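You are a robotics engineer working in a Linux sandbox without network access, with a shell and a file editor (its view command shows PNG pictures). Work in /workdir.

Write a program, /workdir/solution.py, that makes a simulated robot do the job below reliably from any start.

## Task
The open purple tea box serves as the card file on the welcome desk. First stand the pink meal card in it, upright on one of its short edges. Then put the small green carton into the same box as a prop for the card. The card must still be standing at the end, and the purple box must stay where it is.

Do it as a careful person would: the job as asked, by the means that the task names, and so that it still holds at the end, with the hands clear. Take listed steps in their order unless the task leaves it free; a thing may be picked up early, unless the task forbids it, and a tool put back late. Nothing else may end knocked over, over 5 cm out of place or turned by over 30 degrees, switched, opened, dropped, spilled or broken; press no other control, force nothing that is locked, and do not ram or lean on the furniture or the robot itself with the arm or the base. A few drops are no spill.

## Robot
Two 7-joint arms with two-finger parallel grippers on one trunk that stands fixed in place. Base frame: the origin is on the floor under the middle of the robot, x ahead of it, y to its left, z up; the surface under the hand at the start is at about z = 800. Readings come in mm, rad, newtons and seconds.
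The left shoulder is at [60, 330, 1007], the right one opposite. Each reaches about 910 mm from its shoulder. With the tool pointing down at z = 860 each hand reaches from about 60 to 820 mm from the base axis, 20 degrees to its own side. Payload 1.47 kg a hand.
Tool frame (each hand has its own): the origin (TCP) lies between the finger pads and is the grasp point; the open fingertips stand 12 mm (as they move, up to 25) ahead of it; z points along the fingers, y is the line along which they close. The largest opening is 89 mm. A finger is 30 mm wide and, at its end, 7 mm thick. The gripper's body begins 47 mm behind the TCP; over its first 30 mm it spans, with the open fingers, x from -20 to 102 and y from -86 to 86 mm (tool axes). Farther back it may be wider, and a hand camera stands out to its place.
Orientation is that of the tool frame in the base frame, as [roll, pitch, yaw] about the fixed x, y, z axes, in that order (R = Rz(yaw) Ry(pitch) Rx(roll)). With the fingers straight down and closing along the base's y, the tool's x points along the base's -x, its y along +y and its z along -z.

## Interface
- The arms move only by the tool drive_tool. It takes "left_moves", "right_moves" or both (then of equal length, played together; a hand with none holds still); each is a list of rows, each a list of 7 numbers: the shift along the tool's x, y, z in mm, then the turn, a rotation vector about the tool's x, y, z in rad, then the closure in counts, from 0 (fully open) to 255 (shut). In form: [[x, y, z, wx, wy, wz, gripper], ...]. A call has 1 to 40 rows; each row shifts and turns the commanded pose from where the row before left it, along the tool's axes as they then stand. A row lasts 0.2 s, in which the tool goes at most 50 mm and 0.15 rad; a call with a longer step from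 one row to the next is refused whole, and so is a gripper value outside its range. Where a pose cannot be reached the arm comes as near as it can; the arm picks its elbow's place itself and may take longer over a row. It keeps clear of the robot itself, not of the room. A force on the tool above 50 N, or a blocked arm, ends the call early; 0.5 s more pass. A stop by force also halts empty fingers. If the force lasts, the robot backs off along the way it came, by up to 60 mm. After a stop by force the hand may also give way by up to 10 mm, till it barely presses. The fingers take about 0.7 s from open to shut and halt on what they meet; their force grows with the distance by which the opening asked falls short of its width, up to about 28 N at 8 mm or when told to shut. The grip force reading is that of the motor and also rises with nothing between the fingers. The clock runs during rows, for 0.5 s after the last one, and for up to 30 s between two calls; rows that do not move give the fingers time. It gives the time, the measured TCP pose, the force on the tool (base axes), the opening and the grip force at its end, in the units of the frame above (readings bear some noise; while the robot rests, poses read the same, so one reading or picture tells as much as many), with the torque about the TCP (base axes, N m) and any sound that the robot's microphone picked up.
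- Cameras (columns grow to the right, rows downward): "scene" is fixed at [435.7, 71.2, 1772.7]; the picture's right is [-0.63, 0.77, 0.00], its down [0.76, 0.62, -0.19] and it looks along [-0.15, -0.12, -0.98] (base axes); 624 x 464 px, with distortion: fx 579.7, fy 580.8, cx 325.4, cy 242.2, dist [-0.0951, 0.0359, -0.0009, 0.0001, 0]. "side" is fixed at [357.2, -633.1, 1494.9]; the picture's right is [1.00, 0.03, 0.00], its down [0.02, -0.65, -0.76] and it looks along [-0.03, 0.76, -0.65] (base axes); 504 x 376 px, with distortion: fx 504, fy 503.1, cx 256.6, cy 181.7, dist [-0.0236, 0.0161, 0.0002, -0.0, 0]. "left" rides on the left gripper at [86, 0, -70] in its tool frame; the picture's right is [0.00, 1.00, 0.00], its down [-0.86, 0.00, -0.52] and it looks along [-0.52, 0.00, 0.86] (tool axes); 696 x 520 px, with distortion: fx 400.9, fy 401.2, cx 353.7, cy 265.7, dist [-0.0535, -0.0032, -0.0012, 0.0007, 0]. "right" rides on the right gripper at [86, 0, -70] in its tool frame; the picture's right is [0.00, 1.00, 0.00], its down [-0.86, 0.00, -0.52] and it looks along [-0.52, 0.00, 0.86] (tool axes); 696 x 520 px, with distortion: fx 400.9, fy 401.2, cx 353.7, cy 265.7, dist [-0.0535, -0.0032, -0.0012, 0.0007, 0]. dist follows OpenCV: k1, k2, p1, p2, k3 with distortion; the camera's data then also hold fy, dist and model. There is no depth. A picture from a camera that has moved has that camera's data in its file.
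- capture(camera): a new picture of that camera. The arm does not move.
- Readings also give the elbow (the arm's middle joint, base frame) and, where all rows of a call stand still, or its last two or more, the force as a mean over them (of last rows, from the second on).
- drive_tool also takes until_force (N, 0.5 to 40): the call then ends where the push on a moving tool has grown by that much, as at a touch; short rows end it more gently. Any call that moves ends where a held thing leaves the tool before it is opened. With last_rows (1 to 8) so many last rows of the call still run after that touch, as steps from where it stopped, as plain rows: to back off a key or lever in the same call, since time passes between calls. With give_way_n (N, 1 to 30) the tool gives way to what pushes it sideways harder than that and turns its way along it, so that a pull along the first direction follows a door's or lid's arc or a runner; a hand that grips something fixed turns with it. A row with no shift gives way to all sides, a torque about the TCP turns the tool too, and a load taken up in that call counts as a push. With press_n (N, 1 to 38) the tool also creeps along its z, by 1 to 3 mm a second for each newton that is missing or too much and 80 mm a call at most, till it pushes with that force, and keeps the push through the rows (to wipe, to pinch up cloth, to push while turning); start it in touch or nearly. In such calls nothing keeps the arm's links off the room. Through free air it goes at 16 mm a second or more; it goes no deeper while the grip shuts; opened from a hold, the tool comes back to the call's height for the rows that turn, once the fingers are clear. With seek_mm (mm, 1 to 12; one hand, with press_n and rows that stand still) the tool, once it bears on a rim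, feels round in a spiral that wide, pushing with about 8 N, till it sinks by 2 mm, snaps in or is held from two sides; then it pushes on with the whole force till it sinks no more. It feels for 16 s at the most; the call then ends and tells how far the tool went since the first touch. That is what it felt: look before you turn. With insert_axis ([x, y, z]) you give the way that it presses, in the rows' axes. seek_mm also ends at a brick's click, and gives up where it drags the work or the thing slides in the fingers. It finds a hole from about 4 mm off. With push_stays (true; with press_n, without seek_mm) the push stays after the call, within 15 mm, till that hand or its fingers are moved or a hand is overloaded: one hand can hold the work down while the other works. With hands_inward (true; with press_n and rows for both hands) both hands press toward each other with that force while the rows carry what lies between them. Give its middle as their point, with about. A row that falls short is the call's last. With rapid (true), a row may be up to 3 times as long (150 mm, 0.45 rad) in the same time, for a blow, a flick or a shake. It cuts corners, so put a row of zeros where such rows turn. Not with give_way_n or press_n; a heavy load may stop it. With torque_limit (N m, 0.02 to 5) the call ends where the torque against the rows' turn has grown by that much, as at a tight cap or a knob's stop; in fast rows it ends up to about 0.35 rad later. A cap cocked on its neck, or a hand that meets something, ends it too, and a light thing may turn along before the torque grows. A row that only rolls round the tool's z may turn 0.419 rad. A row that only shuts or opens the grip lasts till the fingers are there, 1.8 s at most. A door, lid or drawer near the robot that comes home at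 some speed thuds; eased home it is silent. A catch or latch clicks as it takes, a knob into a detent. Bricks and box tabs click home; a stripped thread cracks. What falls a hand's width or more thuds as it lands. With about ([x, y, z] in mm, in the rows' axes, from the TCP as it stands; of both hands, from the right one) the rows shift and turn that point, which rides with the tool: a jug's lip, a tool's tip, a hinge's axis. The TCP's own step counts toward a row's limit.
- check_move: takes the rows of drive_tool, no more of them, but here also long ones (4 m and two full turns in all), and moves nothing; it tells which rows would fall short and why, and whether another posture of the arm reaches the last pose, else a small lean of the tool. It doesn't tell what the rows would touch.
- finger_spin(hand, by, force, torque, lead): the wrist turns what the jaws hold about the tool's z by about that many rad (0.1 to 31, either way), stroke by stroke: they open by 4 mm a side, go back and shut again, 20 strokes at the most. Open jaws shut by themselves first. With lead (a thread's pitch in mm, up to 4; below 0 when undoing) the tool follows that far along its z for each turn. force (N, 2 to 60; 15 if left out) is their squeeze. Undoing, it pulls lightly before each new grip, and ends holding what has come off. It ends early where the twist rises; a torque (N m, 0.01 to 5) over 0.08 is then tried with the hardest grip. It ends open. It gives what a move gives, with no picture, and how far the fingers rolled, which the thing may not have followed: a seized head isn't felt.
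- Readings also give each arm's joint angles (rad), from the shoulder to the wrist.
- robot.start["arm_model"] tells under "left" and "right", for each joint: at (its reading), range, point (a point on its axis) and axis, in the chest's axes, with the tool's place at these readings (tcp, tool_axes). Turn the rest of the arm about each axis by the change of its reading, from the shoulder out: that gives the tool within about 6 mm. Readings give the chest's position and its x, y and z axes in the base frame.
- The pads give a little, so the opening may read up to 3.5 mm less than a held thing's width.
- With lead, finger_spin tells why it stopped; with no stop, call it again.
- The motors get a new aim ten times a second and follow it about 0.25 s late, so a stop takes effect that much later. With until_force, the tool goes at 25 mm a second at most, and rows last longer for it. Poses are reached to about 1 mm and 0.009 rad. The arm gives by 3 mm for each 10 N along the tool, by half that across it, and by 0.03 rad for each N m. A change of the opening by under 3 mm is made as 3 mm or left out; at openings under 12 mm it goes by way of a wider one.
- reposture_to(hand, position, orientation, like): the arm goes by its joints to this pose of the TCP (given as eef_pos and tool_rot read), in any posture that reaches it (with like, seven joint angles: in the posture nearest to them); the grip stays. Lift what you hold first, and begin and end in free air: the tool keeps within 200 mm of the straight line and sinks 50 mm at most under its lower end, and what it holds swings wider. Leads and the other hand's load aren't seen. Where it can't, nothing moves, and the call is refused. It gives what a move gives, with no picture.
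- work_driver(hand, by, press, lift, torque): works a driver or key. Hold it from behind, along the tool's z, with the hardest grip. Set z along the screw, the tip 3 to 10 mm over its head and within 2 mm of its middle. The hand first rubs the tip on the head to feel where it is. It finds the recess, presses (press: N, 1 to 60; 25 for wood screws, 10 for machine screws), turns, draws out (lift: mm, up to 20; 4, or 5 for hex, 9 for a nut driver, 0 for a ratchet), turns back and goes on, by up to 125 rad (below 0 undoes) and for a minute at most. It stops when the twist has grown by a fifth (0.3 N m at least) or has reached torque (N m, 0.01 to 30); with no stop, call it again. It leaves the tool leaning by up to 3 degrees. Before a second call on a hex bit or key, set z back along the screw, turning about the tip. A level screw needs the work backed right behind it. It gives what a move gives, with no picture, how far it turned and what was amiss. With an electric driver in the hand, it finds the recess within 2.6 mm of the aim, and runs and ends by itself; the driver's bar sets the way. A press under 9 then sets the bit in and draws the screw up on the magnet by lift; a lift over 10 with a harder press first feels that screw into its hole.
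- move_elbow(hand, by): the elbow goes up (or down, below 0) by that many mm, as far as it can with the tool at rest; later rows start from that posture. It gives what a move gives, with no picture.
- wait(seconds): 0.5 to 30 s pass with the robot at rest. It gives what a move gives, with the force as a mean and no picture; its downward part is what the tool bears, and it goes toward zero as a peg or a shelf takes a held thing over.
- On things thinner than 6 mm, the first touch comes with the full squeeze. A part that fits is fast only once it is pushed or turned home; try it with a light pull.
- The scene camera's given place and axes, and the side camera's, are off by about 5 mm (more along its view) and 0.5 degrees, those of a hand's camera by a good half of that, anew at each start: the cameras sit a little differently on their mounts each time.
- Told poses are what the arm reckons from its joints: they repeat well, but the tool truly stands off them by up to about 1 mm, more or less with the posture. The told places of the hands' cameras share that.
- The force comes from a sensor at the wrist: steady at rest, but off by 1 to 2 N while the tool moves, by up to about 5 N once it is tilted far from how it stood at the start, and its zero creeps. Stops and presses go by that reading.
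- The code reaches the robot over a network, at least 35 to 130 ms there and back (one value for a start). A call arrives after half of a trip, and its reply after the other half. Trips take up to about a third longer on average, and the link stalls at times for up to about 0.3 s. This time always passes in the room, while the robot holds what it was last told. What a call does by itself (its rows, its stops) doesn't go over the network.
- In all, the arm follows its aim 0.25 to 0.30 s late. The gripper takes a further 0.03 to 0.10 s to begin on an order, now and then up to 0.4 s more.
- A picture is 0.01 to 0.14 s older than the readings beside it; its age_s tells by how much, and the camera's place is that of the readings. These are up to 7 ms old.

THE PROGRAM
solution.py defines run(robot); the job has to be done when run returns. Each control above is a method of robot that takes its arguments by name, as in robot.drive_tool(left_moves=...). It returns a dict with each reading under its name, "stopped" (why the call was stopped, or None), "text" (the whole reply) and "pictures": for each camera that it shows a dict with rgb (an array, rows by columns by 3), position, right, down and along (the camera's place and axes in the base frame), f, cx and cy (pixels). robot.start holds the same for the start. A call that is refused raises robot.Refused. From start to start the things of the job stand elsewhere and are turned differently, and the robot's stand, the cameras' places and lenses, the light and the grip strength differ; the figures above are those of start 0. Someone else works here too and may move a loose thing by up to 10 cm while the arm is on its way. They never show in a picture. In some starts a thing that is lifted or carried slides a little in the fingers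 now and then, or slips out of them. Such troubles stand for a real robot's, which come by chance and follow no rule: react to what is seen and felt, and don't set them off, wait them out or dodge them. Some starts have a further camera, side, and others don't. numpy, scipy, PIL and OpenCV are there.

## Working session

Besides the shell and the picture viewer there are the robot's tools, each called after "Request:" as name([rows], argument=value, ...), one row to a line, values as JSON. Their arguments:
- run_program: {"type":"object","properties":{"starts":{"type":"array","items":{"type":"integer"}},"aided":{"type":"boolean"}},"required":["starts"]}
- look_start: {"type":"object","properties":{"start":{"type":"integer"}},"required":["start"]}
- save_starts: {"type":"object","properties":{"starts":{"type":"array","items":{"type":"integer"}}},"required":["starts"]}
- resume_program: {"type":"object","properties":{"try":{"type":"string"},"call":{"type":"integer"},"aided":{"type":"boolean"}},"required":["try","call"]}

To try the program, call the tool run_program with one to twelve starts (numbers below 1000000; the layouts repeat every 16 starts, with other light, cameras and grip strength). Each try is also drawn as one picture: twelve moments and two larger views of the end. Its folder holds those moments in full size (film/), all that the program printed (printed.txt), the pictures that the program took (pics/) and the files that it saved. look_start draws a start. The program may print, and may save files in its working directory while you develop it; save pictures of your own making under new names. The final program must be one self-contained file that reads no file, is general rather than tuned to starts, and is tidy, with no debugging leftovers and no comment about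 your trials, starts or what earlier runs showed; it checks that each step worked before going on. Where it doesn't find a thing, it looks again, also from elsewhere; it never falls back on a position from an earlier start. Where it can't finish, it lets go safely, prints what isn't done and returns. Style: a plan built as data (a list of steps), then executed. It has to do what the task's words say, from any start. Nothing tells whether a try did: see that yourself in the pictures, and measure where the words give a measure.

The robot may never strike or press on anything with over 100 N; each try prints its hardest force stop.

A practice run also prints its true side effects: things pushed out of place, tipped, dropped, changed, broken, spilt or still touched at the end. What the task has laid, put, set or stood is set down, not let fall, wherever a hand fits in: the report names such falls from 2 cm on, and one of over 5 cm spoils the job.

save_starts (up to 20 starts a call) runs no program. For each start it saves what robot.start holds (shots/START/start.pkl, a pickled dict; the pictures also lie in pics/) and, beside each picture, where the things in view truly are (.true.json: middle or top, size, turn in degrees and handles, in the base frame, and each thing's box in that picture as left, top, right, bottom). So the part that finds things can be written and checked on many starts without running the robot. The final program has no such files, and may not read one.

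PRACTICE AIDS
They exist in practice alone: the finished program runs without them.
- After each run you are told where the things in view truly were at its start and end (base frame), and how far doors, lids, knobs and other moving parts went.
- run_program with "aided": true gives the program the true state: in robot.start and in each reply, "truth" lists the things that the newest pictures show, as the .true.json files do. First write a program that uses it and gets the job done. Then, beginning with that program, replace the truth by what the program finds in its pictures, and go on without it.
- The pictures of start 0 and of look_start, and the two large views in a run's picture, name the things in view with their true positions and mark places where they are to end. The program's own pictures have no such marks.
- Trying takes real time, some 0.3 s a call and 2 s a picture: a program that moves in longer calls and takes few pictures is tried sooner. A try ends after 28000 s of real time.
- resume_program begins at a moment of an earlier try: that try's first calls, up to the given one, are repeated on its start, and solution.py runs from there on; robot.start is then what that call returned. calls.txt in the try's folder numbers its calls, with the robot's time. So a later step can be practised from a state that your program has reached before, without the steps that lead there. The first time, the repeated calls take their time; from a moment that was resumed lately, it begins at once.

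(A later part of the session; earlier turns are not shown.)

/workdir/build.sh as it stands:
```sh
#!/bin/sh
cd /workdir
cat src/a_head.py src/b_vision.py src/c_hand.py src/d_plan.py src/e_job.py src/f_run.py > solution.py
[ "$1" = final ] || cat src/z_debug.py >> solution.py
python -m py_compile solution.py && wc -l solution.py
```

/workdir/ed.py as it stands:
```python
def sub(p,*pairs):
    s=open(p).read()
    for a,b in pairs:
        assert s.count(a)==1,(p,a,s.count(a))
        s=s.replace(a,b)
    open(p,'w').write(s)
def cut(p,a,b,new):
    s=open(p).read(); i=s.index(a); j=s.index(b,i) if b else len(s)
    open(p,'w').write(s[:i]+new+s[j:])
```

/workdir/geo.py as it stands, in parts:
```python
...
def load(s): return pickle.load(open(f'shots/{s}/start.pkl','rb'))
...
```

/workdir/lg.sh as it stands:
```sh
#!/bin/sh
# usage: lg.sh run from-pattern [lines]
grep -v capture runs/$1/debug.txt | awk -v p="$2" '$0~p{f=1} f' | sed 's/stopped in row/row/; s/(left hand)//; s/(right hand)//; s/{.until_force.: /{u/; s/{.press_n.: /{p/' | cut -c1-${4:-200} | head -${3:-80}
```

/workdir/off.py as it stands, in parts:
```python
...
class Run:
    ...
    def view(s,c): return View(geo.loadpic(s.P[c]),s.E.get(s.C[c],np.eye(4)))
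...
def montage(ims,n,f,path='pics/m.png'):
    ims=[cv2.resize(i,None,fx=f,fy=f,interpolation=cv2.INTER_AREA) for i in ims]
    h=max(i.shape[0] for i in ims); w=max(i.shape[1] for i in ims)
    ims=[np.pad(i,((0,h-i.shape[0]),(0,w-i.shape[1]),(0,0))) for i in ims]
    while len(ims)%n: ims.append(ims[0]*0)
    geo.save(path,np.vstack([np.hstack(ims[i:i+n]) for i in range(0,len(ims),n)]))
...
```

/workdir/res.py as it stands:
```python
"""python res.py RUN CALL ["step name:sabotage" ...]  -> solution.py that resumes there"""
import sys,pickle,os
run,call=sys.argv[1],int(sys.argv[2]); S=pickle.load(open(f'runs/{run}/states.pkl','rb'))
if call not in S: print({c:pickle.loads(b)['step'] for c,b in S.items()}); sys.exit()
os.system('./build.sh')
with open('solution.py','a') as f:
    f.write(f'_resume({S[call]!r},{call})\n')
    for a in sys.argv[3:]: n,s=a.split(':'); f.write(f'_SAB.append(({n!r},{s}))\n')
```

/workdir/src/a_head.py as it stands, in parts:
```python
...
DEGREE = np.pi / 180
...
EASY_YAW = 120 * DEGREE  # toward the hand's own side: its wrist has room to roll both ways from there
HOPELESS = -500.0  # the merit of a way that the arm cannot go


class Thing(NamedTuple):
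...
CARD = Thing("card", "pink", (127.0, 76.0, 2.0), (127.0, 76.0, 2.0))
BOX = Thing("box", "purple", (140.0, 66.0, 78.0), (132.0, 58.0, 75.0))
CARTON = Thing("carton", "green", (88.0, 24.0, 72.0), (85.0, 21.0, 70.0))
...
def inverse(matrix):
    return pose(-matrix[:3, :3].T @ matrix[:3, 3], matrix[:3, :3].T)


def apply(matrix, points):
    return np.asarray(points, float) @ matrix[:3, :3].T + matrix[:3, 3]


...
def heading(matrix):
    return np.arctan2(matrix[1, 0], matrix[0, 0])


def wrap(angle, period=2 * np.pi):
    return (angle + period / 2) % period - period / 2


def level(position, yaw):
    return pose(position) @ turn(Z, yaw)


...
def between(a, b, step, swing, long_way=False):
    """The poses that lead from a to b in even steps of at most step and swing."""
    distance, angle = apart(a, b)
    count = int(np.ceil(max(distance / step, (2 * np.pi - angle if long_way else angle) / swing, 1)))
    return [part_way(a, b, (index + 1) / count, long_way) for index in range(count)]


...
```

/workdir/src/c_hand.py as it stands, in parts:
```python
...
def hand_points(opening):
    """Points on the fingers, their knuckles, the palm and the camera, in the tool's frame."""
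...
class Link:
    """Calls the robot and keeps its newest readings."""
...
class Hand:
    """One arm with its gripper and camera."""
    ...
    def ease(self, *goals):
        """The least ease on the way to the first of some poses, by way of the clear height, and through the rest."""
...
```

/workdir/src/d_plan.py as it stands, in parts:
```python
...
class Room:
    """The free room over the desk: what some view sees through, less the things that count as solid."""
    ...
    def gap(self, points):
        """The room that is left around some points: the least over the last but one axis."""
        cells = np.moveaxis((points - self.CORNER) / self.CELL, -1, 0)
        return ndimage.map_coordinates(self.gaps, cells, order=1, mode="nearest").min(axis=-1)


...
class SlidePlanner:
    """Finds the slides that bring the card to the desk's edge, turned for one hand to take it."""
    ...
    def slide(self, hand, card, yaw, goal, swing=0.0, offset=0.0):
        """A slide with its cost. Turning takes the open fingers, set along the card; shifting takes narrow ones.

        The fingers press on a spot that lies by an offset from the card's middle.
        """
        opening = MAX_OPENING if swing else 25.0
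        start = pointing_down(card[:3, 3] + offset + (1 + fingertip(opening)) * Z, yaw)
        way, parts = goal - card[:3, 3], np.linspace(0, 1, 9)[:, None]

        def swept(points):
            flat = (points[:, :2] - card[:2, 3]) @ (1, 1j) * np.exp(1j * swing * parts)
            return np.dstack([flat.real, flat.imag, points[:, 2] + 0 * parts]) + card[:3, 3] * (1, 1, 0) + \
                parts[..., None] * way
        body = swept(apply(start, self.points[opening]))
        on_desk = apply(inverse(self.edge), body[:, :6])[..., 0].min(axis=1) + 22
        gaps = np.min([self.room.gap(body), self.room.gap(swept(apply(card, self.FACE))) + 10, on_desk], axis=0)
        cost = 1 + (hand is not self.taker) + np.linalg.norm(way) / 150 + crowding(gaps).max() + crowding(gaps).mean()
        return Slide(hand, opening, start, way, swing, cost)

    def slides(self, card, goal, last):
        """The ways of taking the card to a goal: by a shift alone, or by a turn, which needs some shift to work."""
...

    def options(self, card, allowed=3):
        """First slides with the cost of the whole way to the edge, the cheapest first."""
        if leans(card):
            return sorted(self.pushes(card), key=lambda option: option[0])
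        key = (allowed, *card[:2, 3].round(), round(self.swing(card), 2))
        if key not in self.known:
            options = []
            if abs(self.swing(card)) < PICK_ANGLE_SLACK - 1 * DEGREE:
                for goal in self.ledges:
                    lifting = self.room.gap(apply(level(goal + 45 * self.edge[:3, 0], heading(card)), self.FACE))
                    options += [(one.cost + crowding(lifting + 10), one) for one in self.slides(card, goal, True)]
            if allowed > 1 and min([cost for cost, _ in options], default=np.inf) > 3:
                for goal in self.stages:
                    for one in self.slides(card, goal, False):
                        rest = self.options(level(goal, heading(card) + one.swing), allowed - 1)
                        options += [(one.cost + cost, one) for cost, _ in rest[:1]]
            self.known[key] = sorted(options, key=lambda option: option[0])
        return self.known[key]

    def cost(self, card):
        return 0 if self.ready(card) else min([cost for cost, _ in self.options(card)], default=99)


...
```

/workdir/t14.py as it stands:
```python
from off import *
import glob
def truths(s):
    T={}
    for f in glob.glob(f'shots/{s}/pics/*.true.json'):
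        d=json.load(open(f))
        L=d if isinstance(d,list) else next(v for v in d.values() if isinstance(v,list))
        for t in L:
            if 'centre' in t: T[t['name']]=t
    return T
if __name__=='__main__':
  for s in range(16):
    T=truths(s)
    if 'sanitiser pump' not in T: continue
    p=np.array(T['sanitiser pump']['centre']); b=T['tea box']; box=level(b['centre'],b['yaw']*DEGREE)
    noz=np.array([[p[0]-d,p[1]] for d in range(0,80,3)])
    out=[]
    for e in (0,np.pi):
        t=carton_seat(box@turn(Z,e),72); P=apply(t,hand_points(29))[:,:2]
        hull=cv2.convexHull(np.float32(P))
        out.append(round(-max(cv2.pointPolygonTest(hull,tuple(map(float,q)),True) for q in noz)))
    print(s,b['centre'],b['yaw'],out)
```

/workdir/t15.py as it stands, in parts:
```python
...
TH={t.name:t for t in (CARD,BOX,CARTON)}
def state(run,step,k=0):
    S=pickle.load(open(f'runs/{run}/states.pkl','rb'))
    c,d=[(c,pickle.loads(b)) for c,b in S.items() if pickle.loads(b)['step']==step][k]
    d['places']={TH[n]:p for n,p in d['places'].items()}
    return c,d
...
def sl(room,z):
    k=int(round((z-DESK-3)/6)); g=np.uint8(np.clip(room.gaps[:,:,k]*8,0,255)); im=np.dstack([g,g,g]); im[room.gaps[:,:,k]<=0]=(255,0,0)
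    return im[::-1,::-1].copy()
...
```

```bash
cd /workdir && ./lg.sh 043_start58 "STEP find the box" 175 190 | grep -v "      fit"; cat runs/043_start58/printed.txt; python res.py 043_start58 1
```

```text
STEP find the box call 61 real 102
  search box [ 517.6 -150.9  839. ] (1.6s)
    65 l 18  t 59.5 [300.0, 469.0, 1120.5] w 88.8 F [-0.1, 0.0, 0.1] el 1204 
    67 r 11  t 63.3 [509.9, -137.8, 1025.8] w 88.8 F [0.0, 0.1, -0.1] el 1298 
    70 r 13  t 66.8 [543.7, -133.0, 1024.7] w 88.8 F [-0.3, 0.3, 0.1] el 1288 
  locate box [ 537.3 -138.8  839. ] [ 0.   0.  98.4]  (24.1s)
    73 r 10  t 71.3 [535.4, -123.8, 1023.8] w 88.8 F [0.0, 0.3, -0.2] el 1290 
  confirm box [ 537.7 -138.9  839. ] [ 0.   0.  98.3]  (0.0s)
STEP bring the card within grasp call 74 real 134
  best_seat left [18.4  0.  -1.   3.1] (0.9s)
  best_seat right [18.1  0.  -1.   0. ] (0.8s)
    76 r 6  t 75.0 [353.1, 12.8, 1024.4] w 88.8 F [-0.2, 0.2, -0.1] el 1304 
    79 r 13  t 78.5 [340.1, 1.4, 1023.6] w 88.8 F [-0.2, 0.4, -0.1] el 1304 
  locate card [353.2  -3.2 801. ] [ 0.   0.  46.5]  (12.2s)
    84 r 13  t 88.2 [299.7, -469.7, 1119.5] w 88.8 F [-0.1, 0.6, 0.1] el 1214 
    86 l 13  t 92.3 [353.7, -2.6, 1004.2] w 88.8 F [0.0, 0.4, -0.1] el 1304 
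    88 l 3 {u10} t 97.6 [353.1, -3.2, 911.8] w 88.8 F [0.2, 0.3, 0.2] el 1301 
  confirm card [352.7  -2.9 801. ] [ 0.   0.  46.1]  (0.0s)
    91 l 3 {u10} t 102.1 [353.2, -3.1, 820.7] w 88.8 F [-0.2, 0.4, 0.1] el 1289 
    92 l 9 {u3} t 103.8 [353.9, -3.9, 815.0] w 88.8 F [-0.2, 0.8, 0.5] el 1287 row 6 : TOUCH
    93 l 10 {p6} t 106.5 [376.4, 8.4, 814.5] w 89.2 F [-2.3, -0.8, 7.1] el 1285 
    94 l 3  t 107.7 [376.1, 10.1, 841.2] w 88.8 F [-0.1, 0.0, -0.5] el 1292 
  slide_card left 88.8 [353.2  -3.2 814.5] [180.    0.  -43.5] way [22.7 12.9  0. ] swing -13 cost 1.2 (52.1s)
    96 l 7  t 109.9 [376.5, 9.7, 1004.3] w 88.8 F [-0.4, 0.4, -0.6] el 1303 
    98 l 1  t 110.8 [383.7, -5.6, 1024.6] w 88.8 F [-0.4, -0.2, -0.5] el 1302 
    101 l 13  t 114.3 [360.4, -3.9, 1024.5] w 88.8 F [0.1, 0.3, 0.5] el 1304 
  locate card [372.    7.3 801. ] [ 0.   0.  33.2]  (12.3s)
    106 l 5  t 117.1 [385.1, 6.8, 1004.2] w 24.8 F [-0.1, 0.1, 0.2] el 1303 
    108 l 3 {u10} t 121.5 [384.8, 6.6, 911.6] w 24.8 F [0.1, 0.6, 0.0] el 1298 
  confirm card [372.3   7.5 801. ] [ 0.   0.  33.2]  (0.0s)
    111 l 2 {u10} t 125.5 [384.8, 6.7, 834.5] w 24.8 F [-0.2, 0.0, 0.2] el 1288 
    112 l 9 {u3} t 127.4 [384.6, 6.3, 827.8] w 24.8 F [-0.2, 0.1, 0.4] el 1286 row 6 : TOUCH
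    113 l 27 {p8} t 133.4 [326.7, 100.7, 827.3] w 25.2 F [1.5, -3.3, 7.7] el 1304 
    114 l 3  t 134.7 [324.6, 103.6, 852.1] w 24.8 F [-0.1, 0.2, -0.3] el 1304 
  slide_card left 25.0 [385.    7.3 827.3] [180.   0. 180.] way [-58.7  92.6   0. ] swing 0 cost 1.7 (39.9s)
    116 l 7  t 136.8 [324.3, 103.2, 1004.1] w 24.8 F [-0.3, 0.2, -0.4] el 1294 
    118 l 1  t 138.3 [298.6, 100.9, 1024.8] w 88.5 F [-0.1, 0.1, 0.0] el 1288 
    121 l 13  t 141.8 [311.0, 76.7, 1025.1] w 88.5 F [-0.3, 0.5, -0.5] el 1291 
  locate card [314.7  94.6 801. ] [ 0.   0.  35.1]  (13.2s)
STEP pick up the card call 124 real 278
    126 l 8  t 145.4 [314.4, 94.4, 1004.9] w 36.0 F [0.1, 0.3, -0.5] el 1292 
    128 l 1 {u10} t 147.6 [314.4, 94.4, 970.0] w 36.0 F [0.0, 0.0, -0.1] el 1294 
    130 l 16 {u10} t 153.5 [236.1, 38.6, 886.8] w 36.0 F [-0.2, 1.0, -0.5] el 1244 
  confirm card [316.8  95.4 801. ] [ 0.   0.  35.4]  (0.0s)
    133 l 4 {u10} t 157.4 [235.5, 38.3, 809.6] w 36.0 F [-0.4, 0.9, 0.1] el 1197 
    134 l 7 {u4} t 159.7 [267.8, 61.2, 809.8] w 36.0 F [-0.3, 0.4, -0.2] el 1210 
    135 l 4  t 161.2 [267.7, 61.4, 824.0] w 16.0 F [-0.2, 0.7, -0.4] el 1220 
    136 l 2  t 162.4 [267.5, 61.2, 825.1] w 2.5 F [0.0, 0.6, 0.2] el 1220 
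    138 l 6  t 164.3 [312.7, 61.3, 872.4] w 2.5 F [-0.5, 0.7, -0.5] el 1251 
    140 l 4  t 165.9 [312.6, 61.7, 959.8] w 2.5 F [0.2, 0.5, -0.8] el 1288 
    142 l 4  t 167.6 [410.7, 169.6, 959.6] w 2.5 F [-0.5, 0.6, 0.2] el 1303 
    144 l 16  t 171.7 [482.4, 188.0, 1045.5] w 2.5 F [-0.2, 0.6, -0.3] el 1304 
STEP stand the card in the box call 144 real 334
  best_seat left [18.4  0.  -1.   3.1] (0.8s)
    146 l 9  t 174.6 [512.7, -74.1, 1030.4] w 0.0 F [-0.1, 0.9, 0.3] el 1253 row 8 : the held thing left the tool
TROUBLE the card has slipped out of the left hand
    148 l 15  t 178.5 [299.8, 470.8, 1120.2] w 88.8 F [0.0, 0.4, -0.2] el 1252 
STEP bring the card within grasp call 148 real 347
    150 r 12  t 181.7 [580.4, -95.4, 1040.4] w 88.8 F [-0.1, -0.3, 0.6] el 1266 
    153 r 15  t 185.5 [474.2, -111.7, 1039.9] w 88.8 F [-0.2, 0.0, 0.1] el 1302 
  confirm box [ 533.  -140.5  839. ] [  0.    0.  -81.7]  (0.0s)
  inspect_box None inside False  carton  (15.0s)
  best_seat left [19.9  0.  -1.   3.1] (0.9s)
  best_seat right [19.6  0.  -1.   0. ] (0.7s)
  search card [620.9   3.2 801. ] (4.0s)
    158 r 5  t 189.5 [607.5, 10.5, 1024.7] w 88.8 F [-0.1, 0.3, 0.1] el 1200 
    161 r 13  t 193.0 [585.1, 20.1, 1024.5] w 88.8 F [-0.2, 0.4, 0.0] el 1216 
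  locate card [585.6   8.7 801. ] [ 0.   0.  -5.4]  (14.4s)
    166 r 4  t 198.1 [585.7, 8.7, 1005.3] w 88.8 F [-0.2, 0.3, 0.1] el 1225 
    168 r 3 {u10} t 202.6 [585.9, 8.7, 911.5] w 88.8 F [-0.2, 0.1, 0.0] el 1219 
  confirm card [586.1   8.6 801. ] [ 0.   0.  -5.3]  (0.0s)
    171 r 3 {u10} t 207.1 [585.8, 8.4, 821.2] w 88.8 F [-0.2, 0.0, 0.0] el 1197 
    172 r 9 {u3} t 208.9 [586.5, 8.3, 814.9] w 88.8 F [-0.1, 0.1, 0.5] el 1195 row 6 : TOUCH
    173 r 40 {p6} t 217.5 [461.0, 135.1, 813.1] w 89.5 F [1.8, -1.6, 6.0] el 1207 
    174 r 26 {p6} t 223.4 [370.2, 227.1, 812.8] w 90.0 F [1.6, -2.3, 6.0] el 1189 
    175 r 3  t 224.6 [367.4, 228.1, 839.2] w 88.8 F [-0.6, 0.3, 0.1] el 1198 
  slide_card right 88.8 [585.6   8.7 814.5] [180.    0.   84.6] way [-208.9  211.1    0. ] swing 39 cost 50.2 (59.3s)
    177 r 7  t 226.8 [366.9, 227.6, 1004.1] w 88.8 F [-0.4, 0.2, -0.6] el 1217 
    179 r 18  t 231.9 [301.4, -468.3, 1122.5] w 88.8 F [-0.5, 0.1, -0.3] el 1206 
    180 r 1  t 233.6 [298.6, -470.1, 1120.1] w 88.8 F [-0.4, 0.3, 0.1] el 1205 
    182 l 8  t 236.0 [362.1, 213.3, 1024.3] w 88.8 F [-0.2, 1.3, 0.1] el 1286 
    185 l 13  t 239.5 [411.7, 210.9, 1025.1] w 88.8 F [0.0, 0.2, -0.3] el 1298 
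  locate card [402.2 221.3 801. ] [ 0.   0.  24.1]  (23.4s)
    190 l 5  t 243.9 [401.7, 221.6, 1005.4] w 88.8 F [0.2, 0.1, -0.3] el 1297 
    192 l 3 {u10} t 248.4 [401.5, 221.8, 912.3] w 88.8 F [-0.2, 0.4, 0.0] el 1302 
  confirm card [402.5 221.7 801. ] [ 0.   0.  24.2]  (0.0s)
    195 l 3 {u10} t 252.9 [402.1, 221.2, 821.8] w 88.8 F [0.1, 0.0, -0.1] el 1304 
    196 l 9 {u3} t 254.7 [402.4, 221.4, 814.8] w 88.8 F [-0.2, 0.2, 0.2] el 1303 row 6 : TOUCH
    197 l 14 {p6} t 258.2 [377.8, 183.7, 814.5] w 89.2 F [0.5, 3.7, 7.4] el 1304 
    198 l 3  t 259.4 [376.7, 183.3, 841.0] w 88.8 F [0.1, 0.0, -0.3] el 1304 
  slide_card left 88.8 [402.2 221.3 814.5] [-180.     0.   -65.9] way [-25.7 -36.6   0. ] swing 10 cost 1.3 (28.5s)
    200 l 7  t 261.6 [377.5, 183.2, 1004.3] w 88.8 F [-0.4, 0.2, -0.3] el 1294 
    202 l 1  t 262.5 [386.2, 171.2, 1024.8] w 88.8 F [-0.3, 0.1, -0.3] el 1297 
    205 l 13  t 266.0 [370.5, 178.9, 1024.5] w 88.8 F [-0.5, 0.0, -0.5] el 1294 
  locate card [381.5 188.6 801. ] [ 0.   0.  35.3]  (10.3s)
    210 l 5  t 269.1 [394.7, 188.5, 1004.7] w 24.8 F [0.2, 0.2, -0.3] el 1298 
    212 l 3 {u10} t 273.5 [394.6, 188.8, 911.9] w 24.8 F [0.1, 0.1, -0.4] el 1303 
  confirm card [381.6 188.6 801. ] [ 0.   0.  35.4]  (0.0s)
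    215 l 2 {u10} t 277.5 [395.1, 188.6, 834.6] w 24.8 F [0.0, 0.4, -0.2] el 1304 
    216 l 9 {u3} t 279.3 [395.0, 188.7, 827.8] w 24.8 F [-0.1, 0.3, -0.2] el 1304 row 6 : TOUCH
    217 l 19 {p8} t 283.7 [328.0, 198.7, 827.4] w 25.2 F [3.5, 0.2, 7.5] el 1301 
    218 l 3  t 285.0 [324.8, 200.0, 852.4] w 24.8 F [0.0, 0.2, -0.5] el 1295 
  slide_card left 25.0 [394.5 188.5 827.3] [180.   0. 180.] way [-67.8  11.4   0. ] swing 0 cost 1.5 (32.8s)
    220 l 7  t 287.1 [325.7, 200.4, 1005.2] w 24.8 F [0.0, 0.3, -0.4] el 1273 
    222 l 1  t 288.1 [300.5, 199.5, 1025.0] w 88.5 F [-0.1, 0.9, -0.1] el 1262 
    225 l 13  t 291.6 [311.1, 179.9, 1025.1] w 88.5 F [-0.4, 0.0, -0.3] el 1269 
  locate card [314.9 198.2 801. ] [   0.     0.  -144.9]  (11.6s)
STEP pick up the card call 228 real 557
    230 l 8  t 295.0 [315.0, 197.5, 1005.3] w 36.0 F [0.0, 0.2, -0.3] el 1270 
    232 l 1 {u10} t 297.1 [314.7, 198.0, 970.3] w 36.0 F [0.1, 0.0, 0.1] el 1272 
    234 l 16 {u10} t 303.0 [235.2, 141.6, 887.1] w 36.0 F [-0.1, 0.4, -0.1] el 1286 
  confirm card [317.6 199.  801. ] [   0.     0.  -144.6]  (0.0s)
    237 l 4 {u10} t 307.0 [235.5, 142.9, 809.5] w 36.0 F [-0.1, 0.1, -0.4] el 1233 
    238 l 7 {u4} t 309.2 [268.0, 164.7, 809.3] w 36.0 F [0.0, 0.6, 0.1] el 1243 
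    239 l 4  t 310.6 [267.6, 165.3, 824.3] w 16.0 F [-0.1, 0.3, -0.4] el 1255 
    240 l 2  t 312.1 [267.2, 164.3, 825.4] w 2.5 F [0.0, 0.4, -0.3] el 1255 
    242 l 6  t 314.0 [313.0, 165.3, 872.3] w 2.5 F [0.3, 0.5, -0.4] el 1288 
    244 l 4  t 315.5 [313.0, 165.7, 960.0] w 2.5 F [0.2, 0.7, -0.6] el 1300 
    246 l 3  t 316.9 [411.6, 169.9, 959.3] w 2.5 F [0.1, 0.4, -0.5] el 1303 
    248 l 16  t 320.8 [482.5, 189.0, 1044.6] w 2.5 F [0.0, -0.3, -0.5] el 1304 
STEP stand the card in the box call 248 real 605
  best_seat left [18.4  0.  -1.   3.1] (1.1s)
    250 l 9  t 324.1 [509.3, -38.8, 1031.5] w 0.0 F [-0.4, -0.2, -0.7] el 1268 row 7 : the held thing left the tool
TROUBLE the card has slipped out of the left hand
    252 l 14  t 327.6 [299.3, 469.8, 1119.8] w 88.8 F [0.4, 0.0, 0.2] el 1256 
STEP bring the card within grasp call 252 real 621
    254 r 12  t 330.8 [580.7, -97.5, 1039.3] w 88.8 F [-0.2, -0.2, 0.2] el 1265 
    257 r 15  t 334.7 [474.2, -112.7, 1039.7] w 88.8 F [-0.3, -0.1, 0.4] el 1302 
  confirm box [ 532.9 -140.4  839. ] [  0.    0.  -81.6]  (0.0s)
  inspect_box None inside False  carton  (13.7s)
  best_seat left [19.9  0.  -1.   3.1] (1.2s)
  best_seat right [19.6  0.  -1.   0. ] (1.0s)
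  search card [566.1   4.5 801. ] (5.2s)
    262 r 4  t 339.1 [553.4, 11.3, 1023.8] w 88.8 F [-0.5, 0.1, 0.2] el 1246 
    265 r 13  t 342.6 [565.0, 18.6, 1024.3] w 88.8 F [-0.4, 0.1, 0.3] el 1232 
  locate card [563.8   3.5 801. ] [  0.    0.  152.6]  (16.0s)
    270 r 1  t 348.2 [563.6, 2.9, 1005.3] w 88.8 F [-0.4, 0.0, 0.5] el 1241 
    272 r 3 {u10} t 352.7 [563.4, 2.7, 911.3] w 88.8 F [-0.5, 0.0, 0.3] el 1234 
  confirm card [563.8   3.2 801. ] [  0.    0.  152.7]  (0.0s)
    275 r 3 {u10} t 357.2 [563.7, 2.9, 821.2] w 88.8 F [-0.5, 0.0, 0.5] el 1210 
    276 r 9 {u3} t 358.9 [564.2, 2.7, 815.0] w 88.8 F [-0.5, -0.2, 1.5] el 1208 row 6 : TOUCH
    277 r 40 {p6} t 367.6 [439.4, 126.3, 814.1] w 89.2 F [1.5, -1.7, 6.2] el 1221 
    278 r 19 {p6} t 372.1 [371.3, 192.2, 812.6] w 90.0 F [1.3, -2.3, 6.0] el 1212 
    279 r 3  t 373.3 [369.1, 192.1, 839.6] w 88.8 F [-0.3, 0.2, 0.3] el 1221 
  slide_card right 88.8 [563.8   3.5 814.5] [180.    0.   62.6] way [-187.2  181.2    0. ] swing 61 cost 52.7 (61.8s)
    281 r 7  t 375.5 [369.6, 192.2, 1004.0] w 88.8 F [-0.6, 0.2, 0.1] el 1244 
    283 r 3  t 376.8 [364.8, 205.4, 1024.4] w 88.8 F [-0.3, 0.0, 0.4] el 1235 
    286 r 13  t 380.3 [407.7, 208.1, 1024.4] w 88.8 F [-0.5, 0.3, 0.5] el 1207 
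  locate card [394.5 196.9 801. ] [   0.     0.  -140.7]  (12.0s)
    291 r 18  t 386.0 [301.4, -470.3, 1118.9] w 88.8 F [-0.4, 0.0, 0.5] el 1147 
    293 l 8  t 389.2 [408.5, 198.2, 1003.9] w 24.5 F [-0.1, -0.1, -0.3] el 1300 
    295 l 3 {u10} t 394.4 [408.1, 197.7, 911.4] w 24.5 F [0.2, 0.3, 0.1] el 1303 
  confirm card [394.  197.3 801. ] [   0.     0.  -141.1]  (0.0s)
    298 l 2 {u10} t 398.4 [408.2, 197.6, 834.0] w 24.5 F [-0.2, 0.3, 0.2] el 1303 
    299 l 9 {u3} t 400.2 [408.4, 197.7, 827.6] w 24.5 F [-0.1, -0.2, 0.6] el 1303 row 6 : TOUCH
    300 l 22 {p8} t 405.2 [327.3, 197.3, 827.6] w 24.8 F [2.9, 0.6, 7.2] el 1301 
    301 l 3  t 406.4 [324.1, 199.4, 852.7] w 24.5 F [0.1, 0.2, -0.2] el 1295 
stand the card in the box: the card has slipped out of the left hand
stand the card in the box: the card has slipped out of the left hand
The card stands in the box, and the carton props it.
{0: 'clear the view', 6: 'calibrate the right camera', 26: 'find the carton', 36: 'calibrate the left camera', 56: "find the desk's edge", 61: 'find the box', 74: 'bring the card within grasp', 124: 'pick up the card', 144: 'stand the card in the box', 148: 'bring the card within grasp', 228: 'pick up the card', 248: 'stand the card in the box', 252: 'bring the card within grasp', 311: 'pick up the card', 331: 'stand the card in the box', 341: 'check the card', 352: 'pick up the carton', 372: 'put the carton in the box', 384: 'check the result', 392: 'take the hands away'}
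```

```bash
cd /workdir && cat > t23.py <<'E'
from t15 import *
run='043_start58'
R=Run(run)
S=pickle.load(open(f'runs/{run}/states.pkl','rb')); d=pickle.loads(S[148]); places={TH[n]:p for n,p in d['places'].items()}
print({c:R.C[c] for c in R.C if 140<c<170})
class Rb: pass
rb=Rb(); rb.start=pickle.load(open('shots/10/start.pkl','rb')); link=Link(rb); hands=[Hand(link,'left'),Hand(link,'right')]
card=level((585.6,8.7,801),-5.4*DEGREE); places[CARD]=card
hv=[k for k in R.C if k<165 and R.C[k] in('left','right')][-3:]; wide=[k for k in R.C if 162<k<166 and R.C[k] in('scene','side')]
print(hv,wide)
T=truths(10)
for n,t in T.items(): print(n,t.get('centre'),t.get('size'),t.get('yaw'))
room=Room([R.view(k) for k in hv+wide],d['edge'],places,(BOX,CARTON))
for tk in hands:
    P=SlidePlanner(room,d['edge'],hands,tk,[])
    for c,s in P.options(card)[:8]: print(tk.name,round(c,1),round(s.cost,1),s.hand.name,s.start[:3,3],s.way,round(s.swing/DEGREE),round(s.hand.ease(s.start,s.end),2))
ims=[cv2.resize(sl(room,z),None,fx=3,fy=3,interpolation=cv2.INTER_NEAREST) for z in (806,820,850,875)]
ims+=[geo.gam(np.uint8(R.view(k).rgb),.75) for k in wide[:1]+hv[-1:]]
montage(ims,3,.8)
E
python t23.py
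```

```text
{151: 'right', 154: 'right', 155: 'scene', 156: 'side', 159: 'right', 162: 'right', 163: 'scene', 164: 'side', 169: 'right'}
[154, 159, 162] [163, 164]
meal card [353.0, -3.0, 801.0] [127.0, 76.0, 2.0] -134.0
stock cube box [441.0, -191.0, 836.0] [88.0, 24.0, 72.0] -75.0
tea box [533.0, -140.0, 839.0] [140.0, 66.0, 78.0] -82.0
rubber stamp [580.0, 97.0, 839.0] [62.0, 32.0, 78.0] -90.0
ticket tray [400.0, -463.0, 810.0] [180.0, 120.0, 20.0] -90.0
sanitiser pump [764.0, 40.0, 964.0] None None
coin [420.0, 350.0, 805.0] [24.0, 24.0, 2.0] 90.0
left 53.7 50.2 right [585.6   8.7 814.5] [-208.9  211.     0. ] 39 0.7
left 54.0 50.6 right [585.6   8.7 814.5] [-209.  176.    0.] 39 0.71
left 56.3 52.9 left [585.6   8.7 814.5] [-208.9  211.     0. ] 39 0.41
left 57.6 54.2 left [585.6   8.7 814.5] [-209.  176.    0.] 39 0.45
left 63.3 57.5 left [585.6   8.7 814.5] [-154.   175.8    0. ] 39 0.64
left 63.4 53.7 right [585.6   8.7 814.5] [-184.   175.9    0. ] 39 0.71
left 64.0 58.2 right [585.6   8.7 814.5] [-154.   175.8    0. ] 39 0.7
left 66.0 56.3 left [585.6   8.7 814.5] [-184.   175.9    0. ] 39 0.53
right 77.1 47.0 right [585.6   8.7 814.5] [-154.8  -19.2    0. ] -29 0.71
right 92.4 46.6 right [585.6   8.7 814.5] [-184.8  -19.1    0. ] -29 0.71
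right 98.0 47.2 right [585.6   8.7 814.5] [-209.8  -19.     0. ] -29 0.71
right 107.6 29.8 right [598.6   8.6 827.3] [-154.8  -19.2    0. ] 0 0.63
right 109.5 33.2 right [598.6   8.6 827.3] [-184.8  -19.1    0. ] 0 0.63
right 110.0 37.4 right [598.6   8.6 827.3] [-209.8  -19.     0. ] 0 0.2
right 110.1 63.8 right [585.6   8.7 814.5] [-209.9  -54.     0. ] -29 0.71
right 110.1 37.4 right [598.6   8.6 827.3] [-209.8  -19.     0. ] 0 0.63
```

View /workdir/pics/m.png

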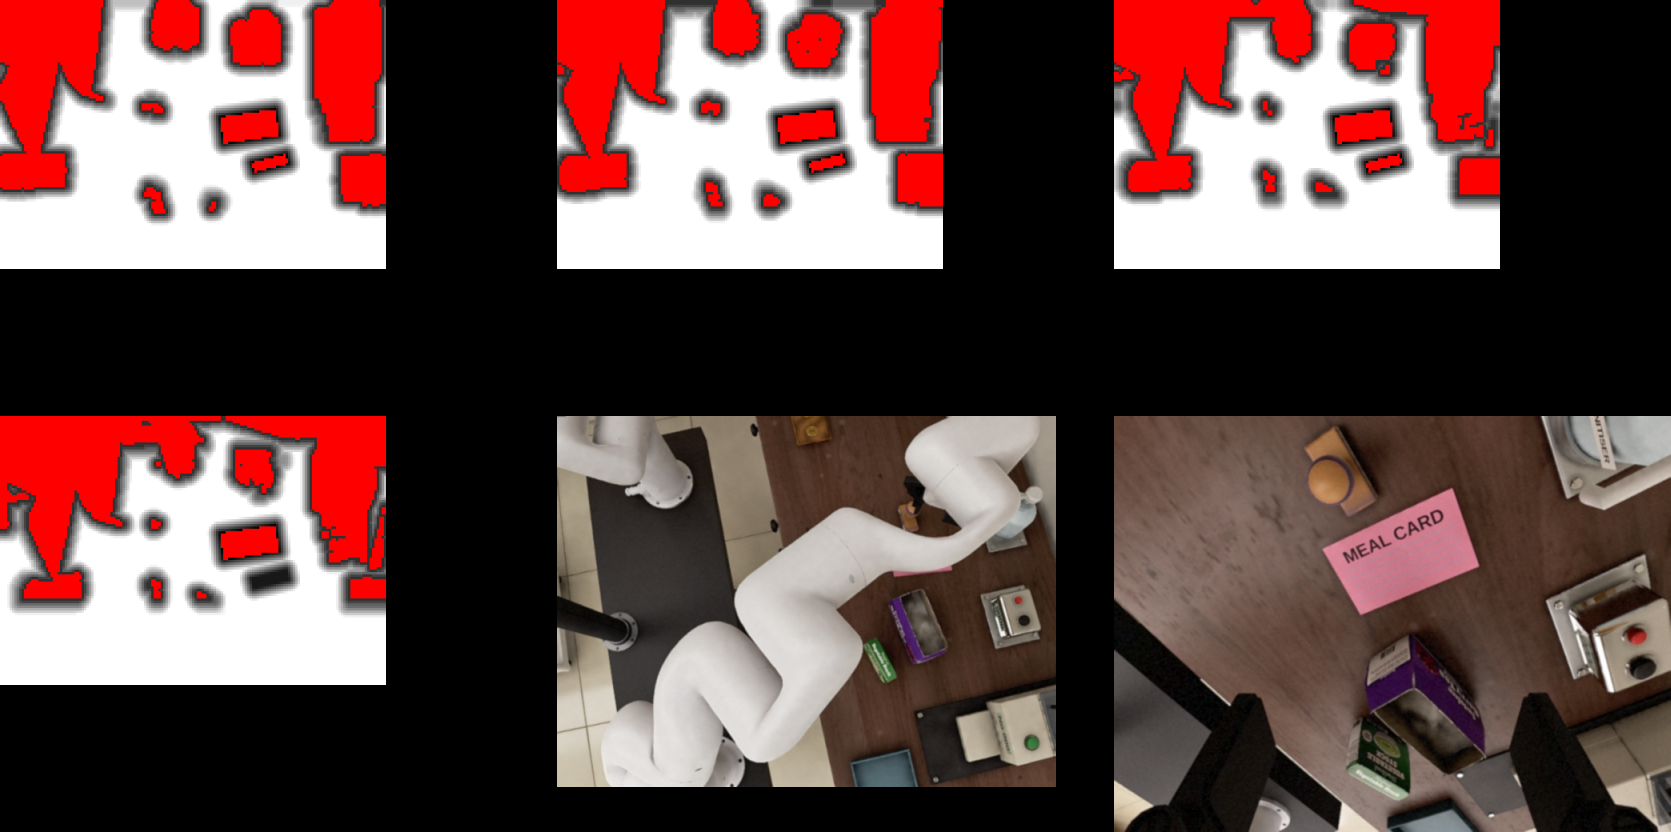

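```bash
cd /workdir && cat >> t23.py <<'E'
print('with clear view')
ov=[k for k in R.C if k<10 and R.C[k] in('scene','side')]
room=Room([R.view(k) for k in hv+ov],d['edge'],places,(BOX,CARTON))
for tk in hands:
    P=SlidePlanner(room,d['edge'],hands,tk,[])
    for c,s in P.options(card)[:8]: print(tk.name,round(c,1),round(s.cost,1),s.hand.name,s.start[:3,3],s.way,round(s.swing/DEGREE),round(s.hand.ease(s.start,s.end),2))
ims=[cv2.resize(sl(room,z),None,fx=3,fy=3,interpolation=cv2.INTER_NEAREST) for z in (806,850,875)]
montage(ims,3,.8)
E
python t23.py | sed -n '/with clear/,$p'
```

```text
with clear view
left 11.1 7.2 left [598.6   8.6 827.3] [-154.6   35.8    0. ] 0 0.71
left 11.6 7.7 right [598.6   8.6 827.3] [-154.6   35.8    0. ] 0 0.63
left 12.8 8.9 left [598.6   8.6 827.3] [-154.6   35.8    0. ] 0 0.38
left 13.8 9.9 right [598.6   8.6 827.3] [-154.6   35.8    0. ] 0 0.2
left 15.9 12.0 left [598.6   8.6 827.3] [-209.4   71.     0. ] 0 0.38
left 16.9 13.0 right [598.6   8.6 827.3] [-209.4   71.     0. ] 0 0.2
left 17.9 14.1 left [598.6   8.6 827.3] [-209.4   71.     0. ] 0 0.69
left 18.2 15.4 right [598.6   8.6 827.3] [-154.2  140.8    0. ] 0 0.63
right 75.4 42.6 right [585.6   8.7 814.5] [-154.8  -19.2    0. ] -29 0.71
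right 84.3 44.9 right [585.6   8.7 814.5] [-184.8  -19.1    0. ] -29 0.71
right 91.8 21.1 right [598.6   8.6 827.3] [-184.8  -19.1    0. ] 0 0.63
right 93.1 44.4 right [585.6   8.7 814.5] [-209.8  -19.     0. ] -29 0.71
right 94.0 23.3 right [598.6   8.6 827.3] [-184.8  -19.1    0. ] 0 0.2
right 95.0 24.3 left [598.6   8.6 827.3] [-184.8  -19.1    0. ] 0 0.38
right 96.5 17.4 right [598.6   8.6 827.3] [-154.8  -19.2    0. ] 0 0.63
right 100.3 29.6 right [598.6   8.6 827.3] [-184.8  -19.1    0. ] 0 0.63
```

View /workdir/pics/m.png

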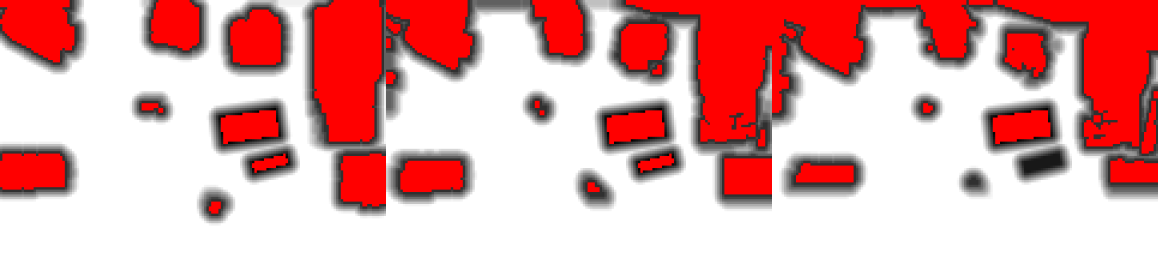

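```bash
cd /workdir && cp -r src src_v3 && cat > e1.py <<'E'
from ed import *
sub('src/a_head.py',
('HOPELESS = -500.0  # the merit of a way that the arm cannot go\n',
 'HOPELESS = -500.0  # the merit of a way that the arm cannot go\nCRAMPED, BLOCKED = 8.0, 45.0  # the costs from which a way passes close by something, or runs into it\n'))
sub('src/d_plan.py',
("        way, parts = goal - card[:3, 3], np.linspace(0, 1, 9)[:, None]\n",
 "        way = goal - card[:3, 3]\n        parts = np.linspace(0, 1, 6 + int(np.linalg.norm(way) / 25))[:, None]\n"),
("    def options(self, card, allowed=3):\n",
 '''    def sidesteps(self, card):
        """Spots around the card, by way of which it may get out of a corner."""
        spots = [apply(level(card[:3, 3], quarter * np.pi / 4), reach * X) for reach in (45, 110) for quarter in range(8)]
        return [spot for spot in spots if apply(inverse(self.edge), spot)[0] > 60]

    def options(self, card, allowed=4):
'''),
('''            if allowed > 1 and min([cost for cost, _ in options], default=np.inf) > 3:
                for goal in self.stages:
                    for one in self.slides(card, goal, False):
                        rest = self.options(level(goal, heading(card) + one.swing), allowed - 1)
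                        options += [(one.cost + cost, one) for cost, _ in rest[:1]]
''','''            for needed, good_enough, goals in ((2, 3, self.stages), (4, CRAMPED, self.sidesteps(card))):
                if allowed >= needed and min([cost for cost, _ in options], default=np.inf) > good_enough:
                    for goal in goals:
                        for one in self.slides(card, goal, False):
                            rest = self.options(level(goal, heading(card) + one.swing), allowed - 1)
                            options += [(one.cost + cost, one) for cost, _ in rest[:1]]
'''))
E
python e1.py && cat > t24.py <<'E'
from t15 import *
from multiprocessing import Pool
def one(run):
    R=Run(run); c,d=state(run,'bring the card within grasp'); s=int(run.split('start')[1])%16
    hand=[k for k in R.C if k<=c and R.C[k] in('left','right')][-3:]; wide=[k for k in R.C if k<10 and R.C[k] in('scene','side')]
    room=Room([R.view(k) for k in hand+wide],d['edge'],d['places'],(BOX,CARTON))
    class Rb: pass
    rb=Rb(); rb.start=pickle.load(open(f'shots/{s}/start.pkl','rb')); link=Link(rb); hands=[Hand(link,'left'),Hand(link,'right')]
    P=SlidePlanner(room,d['edge'],hands,hands[0],[]); rng=np.random.default_rng(s); out=[]
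    box=d['places'][BOX][:3,3]; a=apply(d['edge'],(180,190,0)); TT=[]
    while len(out)<10:
        p=a+(box-a)*rng.uniform(0,1); r=rng.uniform(30,140); t=rng.uniform(0,6.3); p=p+r*np.array([np.cos(t),np.sin(t),0]); p[2]=801
        card=level(p,rng.uniform(0,3.2))
        if room.gap(apply(card,P.FACE))<2 or apply(inverse(d['edge']),p)[0]<10: continue
        c3=min([c for c,_ in P.options(card,3)],default=99)
        t=time.time(); cost=P.cost(card); out.append(f'({p[0]:.0f},{p[1]:.0f}):{c3:.0f}'+(f'>{cost:.0f}' if cost<c3-1 else '')); TT.append(time.time()-t)
    return f"{run[4:]} box {box[:2].round()} {max(TT):.1f}s "+' '.join(out)
if __name__=='__main__':
    with Pool(4) as p:
        for r in p.imap(one,sys.argv[1:]): print(r)
E
nproc; time python t24.py $(ls runs | grep -E '^04[23]_' )
```

```text
2
start33 box [595.  54.] 4.5s (598,226):4 (446,255):4 (475,243):4 (322,153):3 (353,206):3 (408,59):10 (458,128):5 (642,191):6 (494,166):5 (376,243):4
start34 box [527. 102.] 4.8s (531,239):25>24 (364,125):2 (381,199):3 (333,184):3 (422,32):4 (432,148):13 (393,200):2 (380,143):4 (435,61):5 (435,184):8
start36 box [540. 130.] 4.9s (596,250):53 (456,31):5 (407,175):5 (380,166):5 (417,257):6 (411,127):5 (420,188):8 (431,129):7 (510,310):39>33 (493,6):6
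start37 box [575. 108.] 4.2s (429,111):4 (379,225):3 (360,71):4 (546,259):5 (526,223):26 (506,271):5 (460,120):4 (548,257):4 (375,239):3 (378,101):3
start40 box [429.  12.] 4.7s (372,258):3 (435,254):4 (392,218):3 (486,204):5 (435,197):3 (337,198):3 (405,171):4 (461,139):2 (382,136):4 (407,119):9
start44 box [567. -86.] 4.3s (552,246):3 (485,45):4 (439,190):4 (513,193):12 (409,65):3 (571,286):6 (514,96):10 (564,83):37 (550,35):19 (447,49):3
start45 box [570. 109.] 4.5s (342,95):3 (526,251):5 (425,148):5 (369,211):3 (464,232):4 (453,186):7 (395,230):2 (502,223):5 (406,173):4 (448,142):10
start47 box [578. -69.] 2.7s (435,76):3 (353,129):3 (468,80):4 (461,243):3 (407,214):2 (479,67):5 (416,15):2 (457,210):2 (408,138):3 (382,118):2
start48 box [531.   0.] 5.7s (411,-46):11 (489,111):10 (414,146):3 (337,146):3 (434,45):6 (469,56):13 (439,90):4 (340,106):3 (543,121):29 (374,170):3
start49 box [595.  54.] 3.6s (598,227):4 (447,255):5 (475,243):5 (322,154):3 (353,207):3 (409,60):8 (458,128):5 (642,191):6 (494,167):4 (376,244):5
start51 box [562.  29.] 5.2s (411,185):2 (439,321):4 (407,262):3 (499,227):6 (428,173):3 (479,4):10 (441,142):3 (404,51):3 (463,233):3 (489,111):14
start54 box [526. 120.] 5.1s (459,202):22 (420,139):4 (377,196):4 (611,220):53>46 (440,189):6 (453,262):5 (591,13):52>49 (552,230):51>45 (460,295):4 (589,270):40
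start55 box [524.  69.] 4.9s (585,158):55>45 (376,156):5 (350,203):3 (403,115):6 (415,141):4 (330,149):3 (585,173):51 (426,169):11 (582,160):54>45 (403,19):5
start57 box [576. -28.] 3.1s (358,191):3 (444,224):5 (541,263):4 (516,89):22 (479,-41):5 (427,-15):3 (448,9):3 (414,30):3 (376,108):3 (408,115):3
start58 box [ 533. -141.] 4.5s (561,228):4 (450,231):11 (495,82):11 (558,166):19>11 (519,-2):15 (446,182):5 (463,10):2 (436,3):4 (519,23):12 (408,-15):3
start59 box [606.  31.] 3.8s (429,119):3 (618,224):6 (532,111):10 (533,229):3 (374,231):1 (455,228):3 (365,199):3 (507,154):3 (574,176):4 (364,211):3
start62 box [556. -49.] 3.4s (422,101):18 (559,119):61>49 (480,138):43 (583,79):55>54 (430,19):20 (417,225):19 (514,68):25>18 (438,219):20 (436,122):21>19 (481,48):23
start63 box [578. -70.] 1.3s (435,76):3 (353,129):3 (468,79):5 (461,242):3 (407,214):2 (479,66):5 (416,14):2 (457,209):2 (408,138):3 (382,118):2
real	3m58.713s
user	7m29.022s
sys	0m2.173s
```

```bash
cd /workdir && cat > t25.py <<'E'
from t15 import *
def setup(run):
    R=Run(run); c,d=state(run,'bring the card within grasp'); s=int(run.split('start')[1])%16
    hand=[k for k in R.C if k<=c and R.C[k] in('left','right')][-3:]; wide=[k for k in R.C if k<10 and R.C[k] in('scene','side')]
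    room=Room([R.view(k) for k in hand+wide],d['edge'],d['places'],(BOX,CARTON))
    class Rb: pass
    rb=Rb(); rb.start=pickle.load(open(f'shots/{s}/start.pkl','rb')); link=Link(rb); hands=[Hand(link,'left'),Hand(link,'right')]
    return room,d,hands,s
def cards(room,d,s,P):
    rng=np.random.default_rng(s); box=d['places'][BOX][:3,3]; a=apply(d['edge'],(180,190,0)); n=0
    while n<10:
        p=a+(box-a)*rng.uniform(0,1); r=rng.uniform(30,140); t=rng.uniform(0,6.3); p=p+r*np.array([np.cos(t),np.sin(t),0]); p[2]=801
        card=level(p,rng.uniform(0,3.2))
        if room.gap(apply(card,P.FACE))<2 or apply(inverse(d['edge']),p)[0]<10: continue
        n+=1; yield card
px=lambda p:(int((160.5-(p[1]+480)/6)*4),int((111.5-(p[0]-180)/6)*4))
if __name__=='__main__':
  ims=[]
  for run,idx in (('043_start55',(0,)),('043_start54',(3,6)),('043_start62',(1,0)),('042_start36',(0,))):
    room,d,hands,s=setup(run); PP=[SlidePlanner(room,d['edge'],hands,h,[]) for h in hands]
    for k,card in enumerate(cards(room,d,s,PP[0])):
        if k not in idx: continue
        im=cv2.resize(sl(room,812),None,fx=4,fy=4,interpolation=cv2.INTER_NEAREST)
        cv2.polylines(im,[np.int32([px(p) for p in apply(card,[(-63,-38,0),(63,-38,0),(63,38,0),(-63,38,0)])])],True,(255,0,255),2)
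        for P in PP:
            c,o=P.options(card)[0]; print(run,k,P.taker.name,round(c),round(o.cost),o.hand.name,o.opening,o.way,round(o.swing/DEGREE),'yaw',round(np.degrees(wrap(heading(o.start)+np.pi))),'handgap',[round(float(room.gap(apply(p,hand_points(o.opening))))) for p in between(o.start,o.end,25,1)])
            cv2.line(im,px(card[:3,3]),px(card[:3,3]+o.way),(0,160,0) if P.taker.side>0 else (0,0,255),2)
        ims.append(im)
  montage(ims,3,.8)
E
python t25.py
```

```text
043_start55 0 left 45 7 left 25.0 [ 0. 45.  0.] 0 yaw 135 handgap [23, 12]
043_start55 0 right 87 38 left 25.0 [-77.8  77.8   0. ] 0 yaw 135 handgap [20, 3, 0, 0, 5]
043_start54 3 left 46 28 left 25.0 [  0. 110.   0.] 0 yaw 0 handgap [6, 13, 16, 20, 21]
043_start54 3 right 119 117 left 88.8 [-234.5 -334.3    0. ] -13 yaw 69 handgap [-14, -17, -17, -17, -17, -17, -17, -16, -9, -9, -9, -9, -7, -4, 5, 14, 4]
043_start54 6 left 49 7 left 25.0 [-31.8 -31.8   0. ] 0 yaw 90 handgap [21, 30]
043_start54 6 right 80 79 left 88.8 [-213.9 -128.3    0. ] -45 yaw 101 handgap [12, 8, -9, -9, -8, -9, -9, -4, 2, 14, 6]
043_start62 0 left 18 3 left 88.8 [-71.4 154.5   0. ] -59 yaw -177 handgap [28, 20, 20, 22, 26, 33, 33, 19]
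043_start62 0 right 34 2 right 25.0 [   0. -110.    0.] 0 yaw -90 handgap [38, 37, 37, 39, 33]
043_start62 1 left 49 29 left 25.0 [-77.8 -77.8   0. ] 0 yaw 0 handgap [10, 5, 8, 15, 21]
043_start62 1 right 45 22 left 25.0 [-31.8 -31.8   0. ] 0 yaw 45 handgap [8, 7]
042_start36 0 left 53 49 left 25.0 [-218.9    4.4    0. ] 0 yaw 0 handgap [-1, -3, -3, -3, 3, 12, 12, 12, 22, 37]
042_start36 0 right 133 68 left 88.8 [-77.8  77.8   0. ] 34 yaw 22 handgap [2, 2, 3, -6, -7]
```

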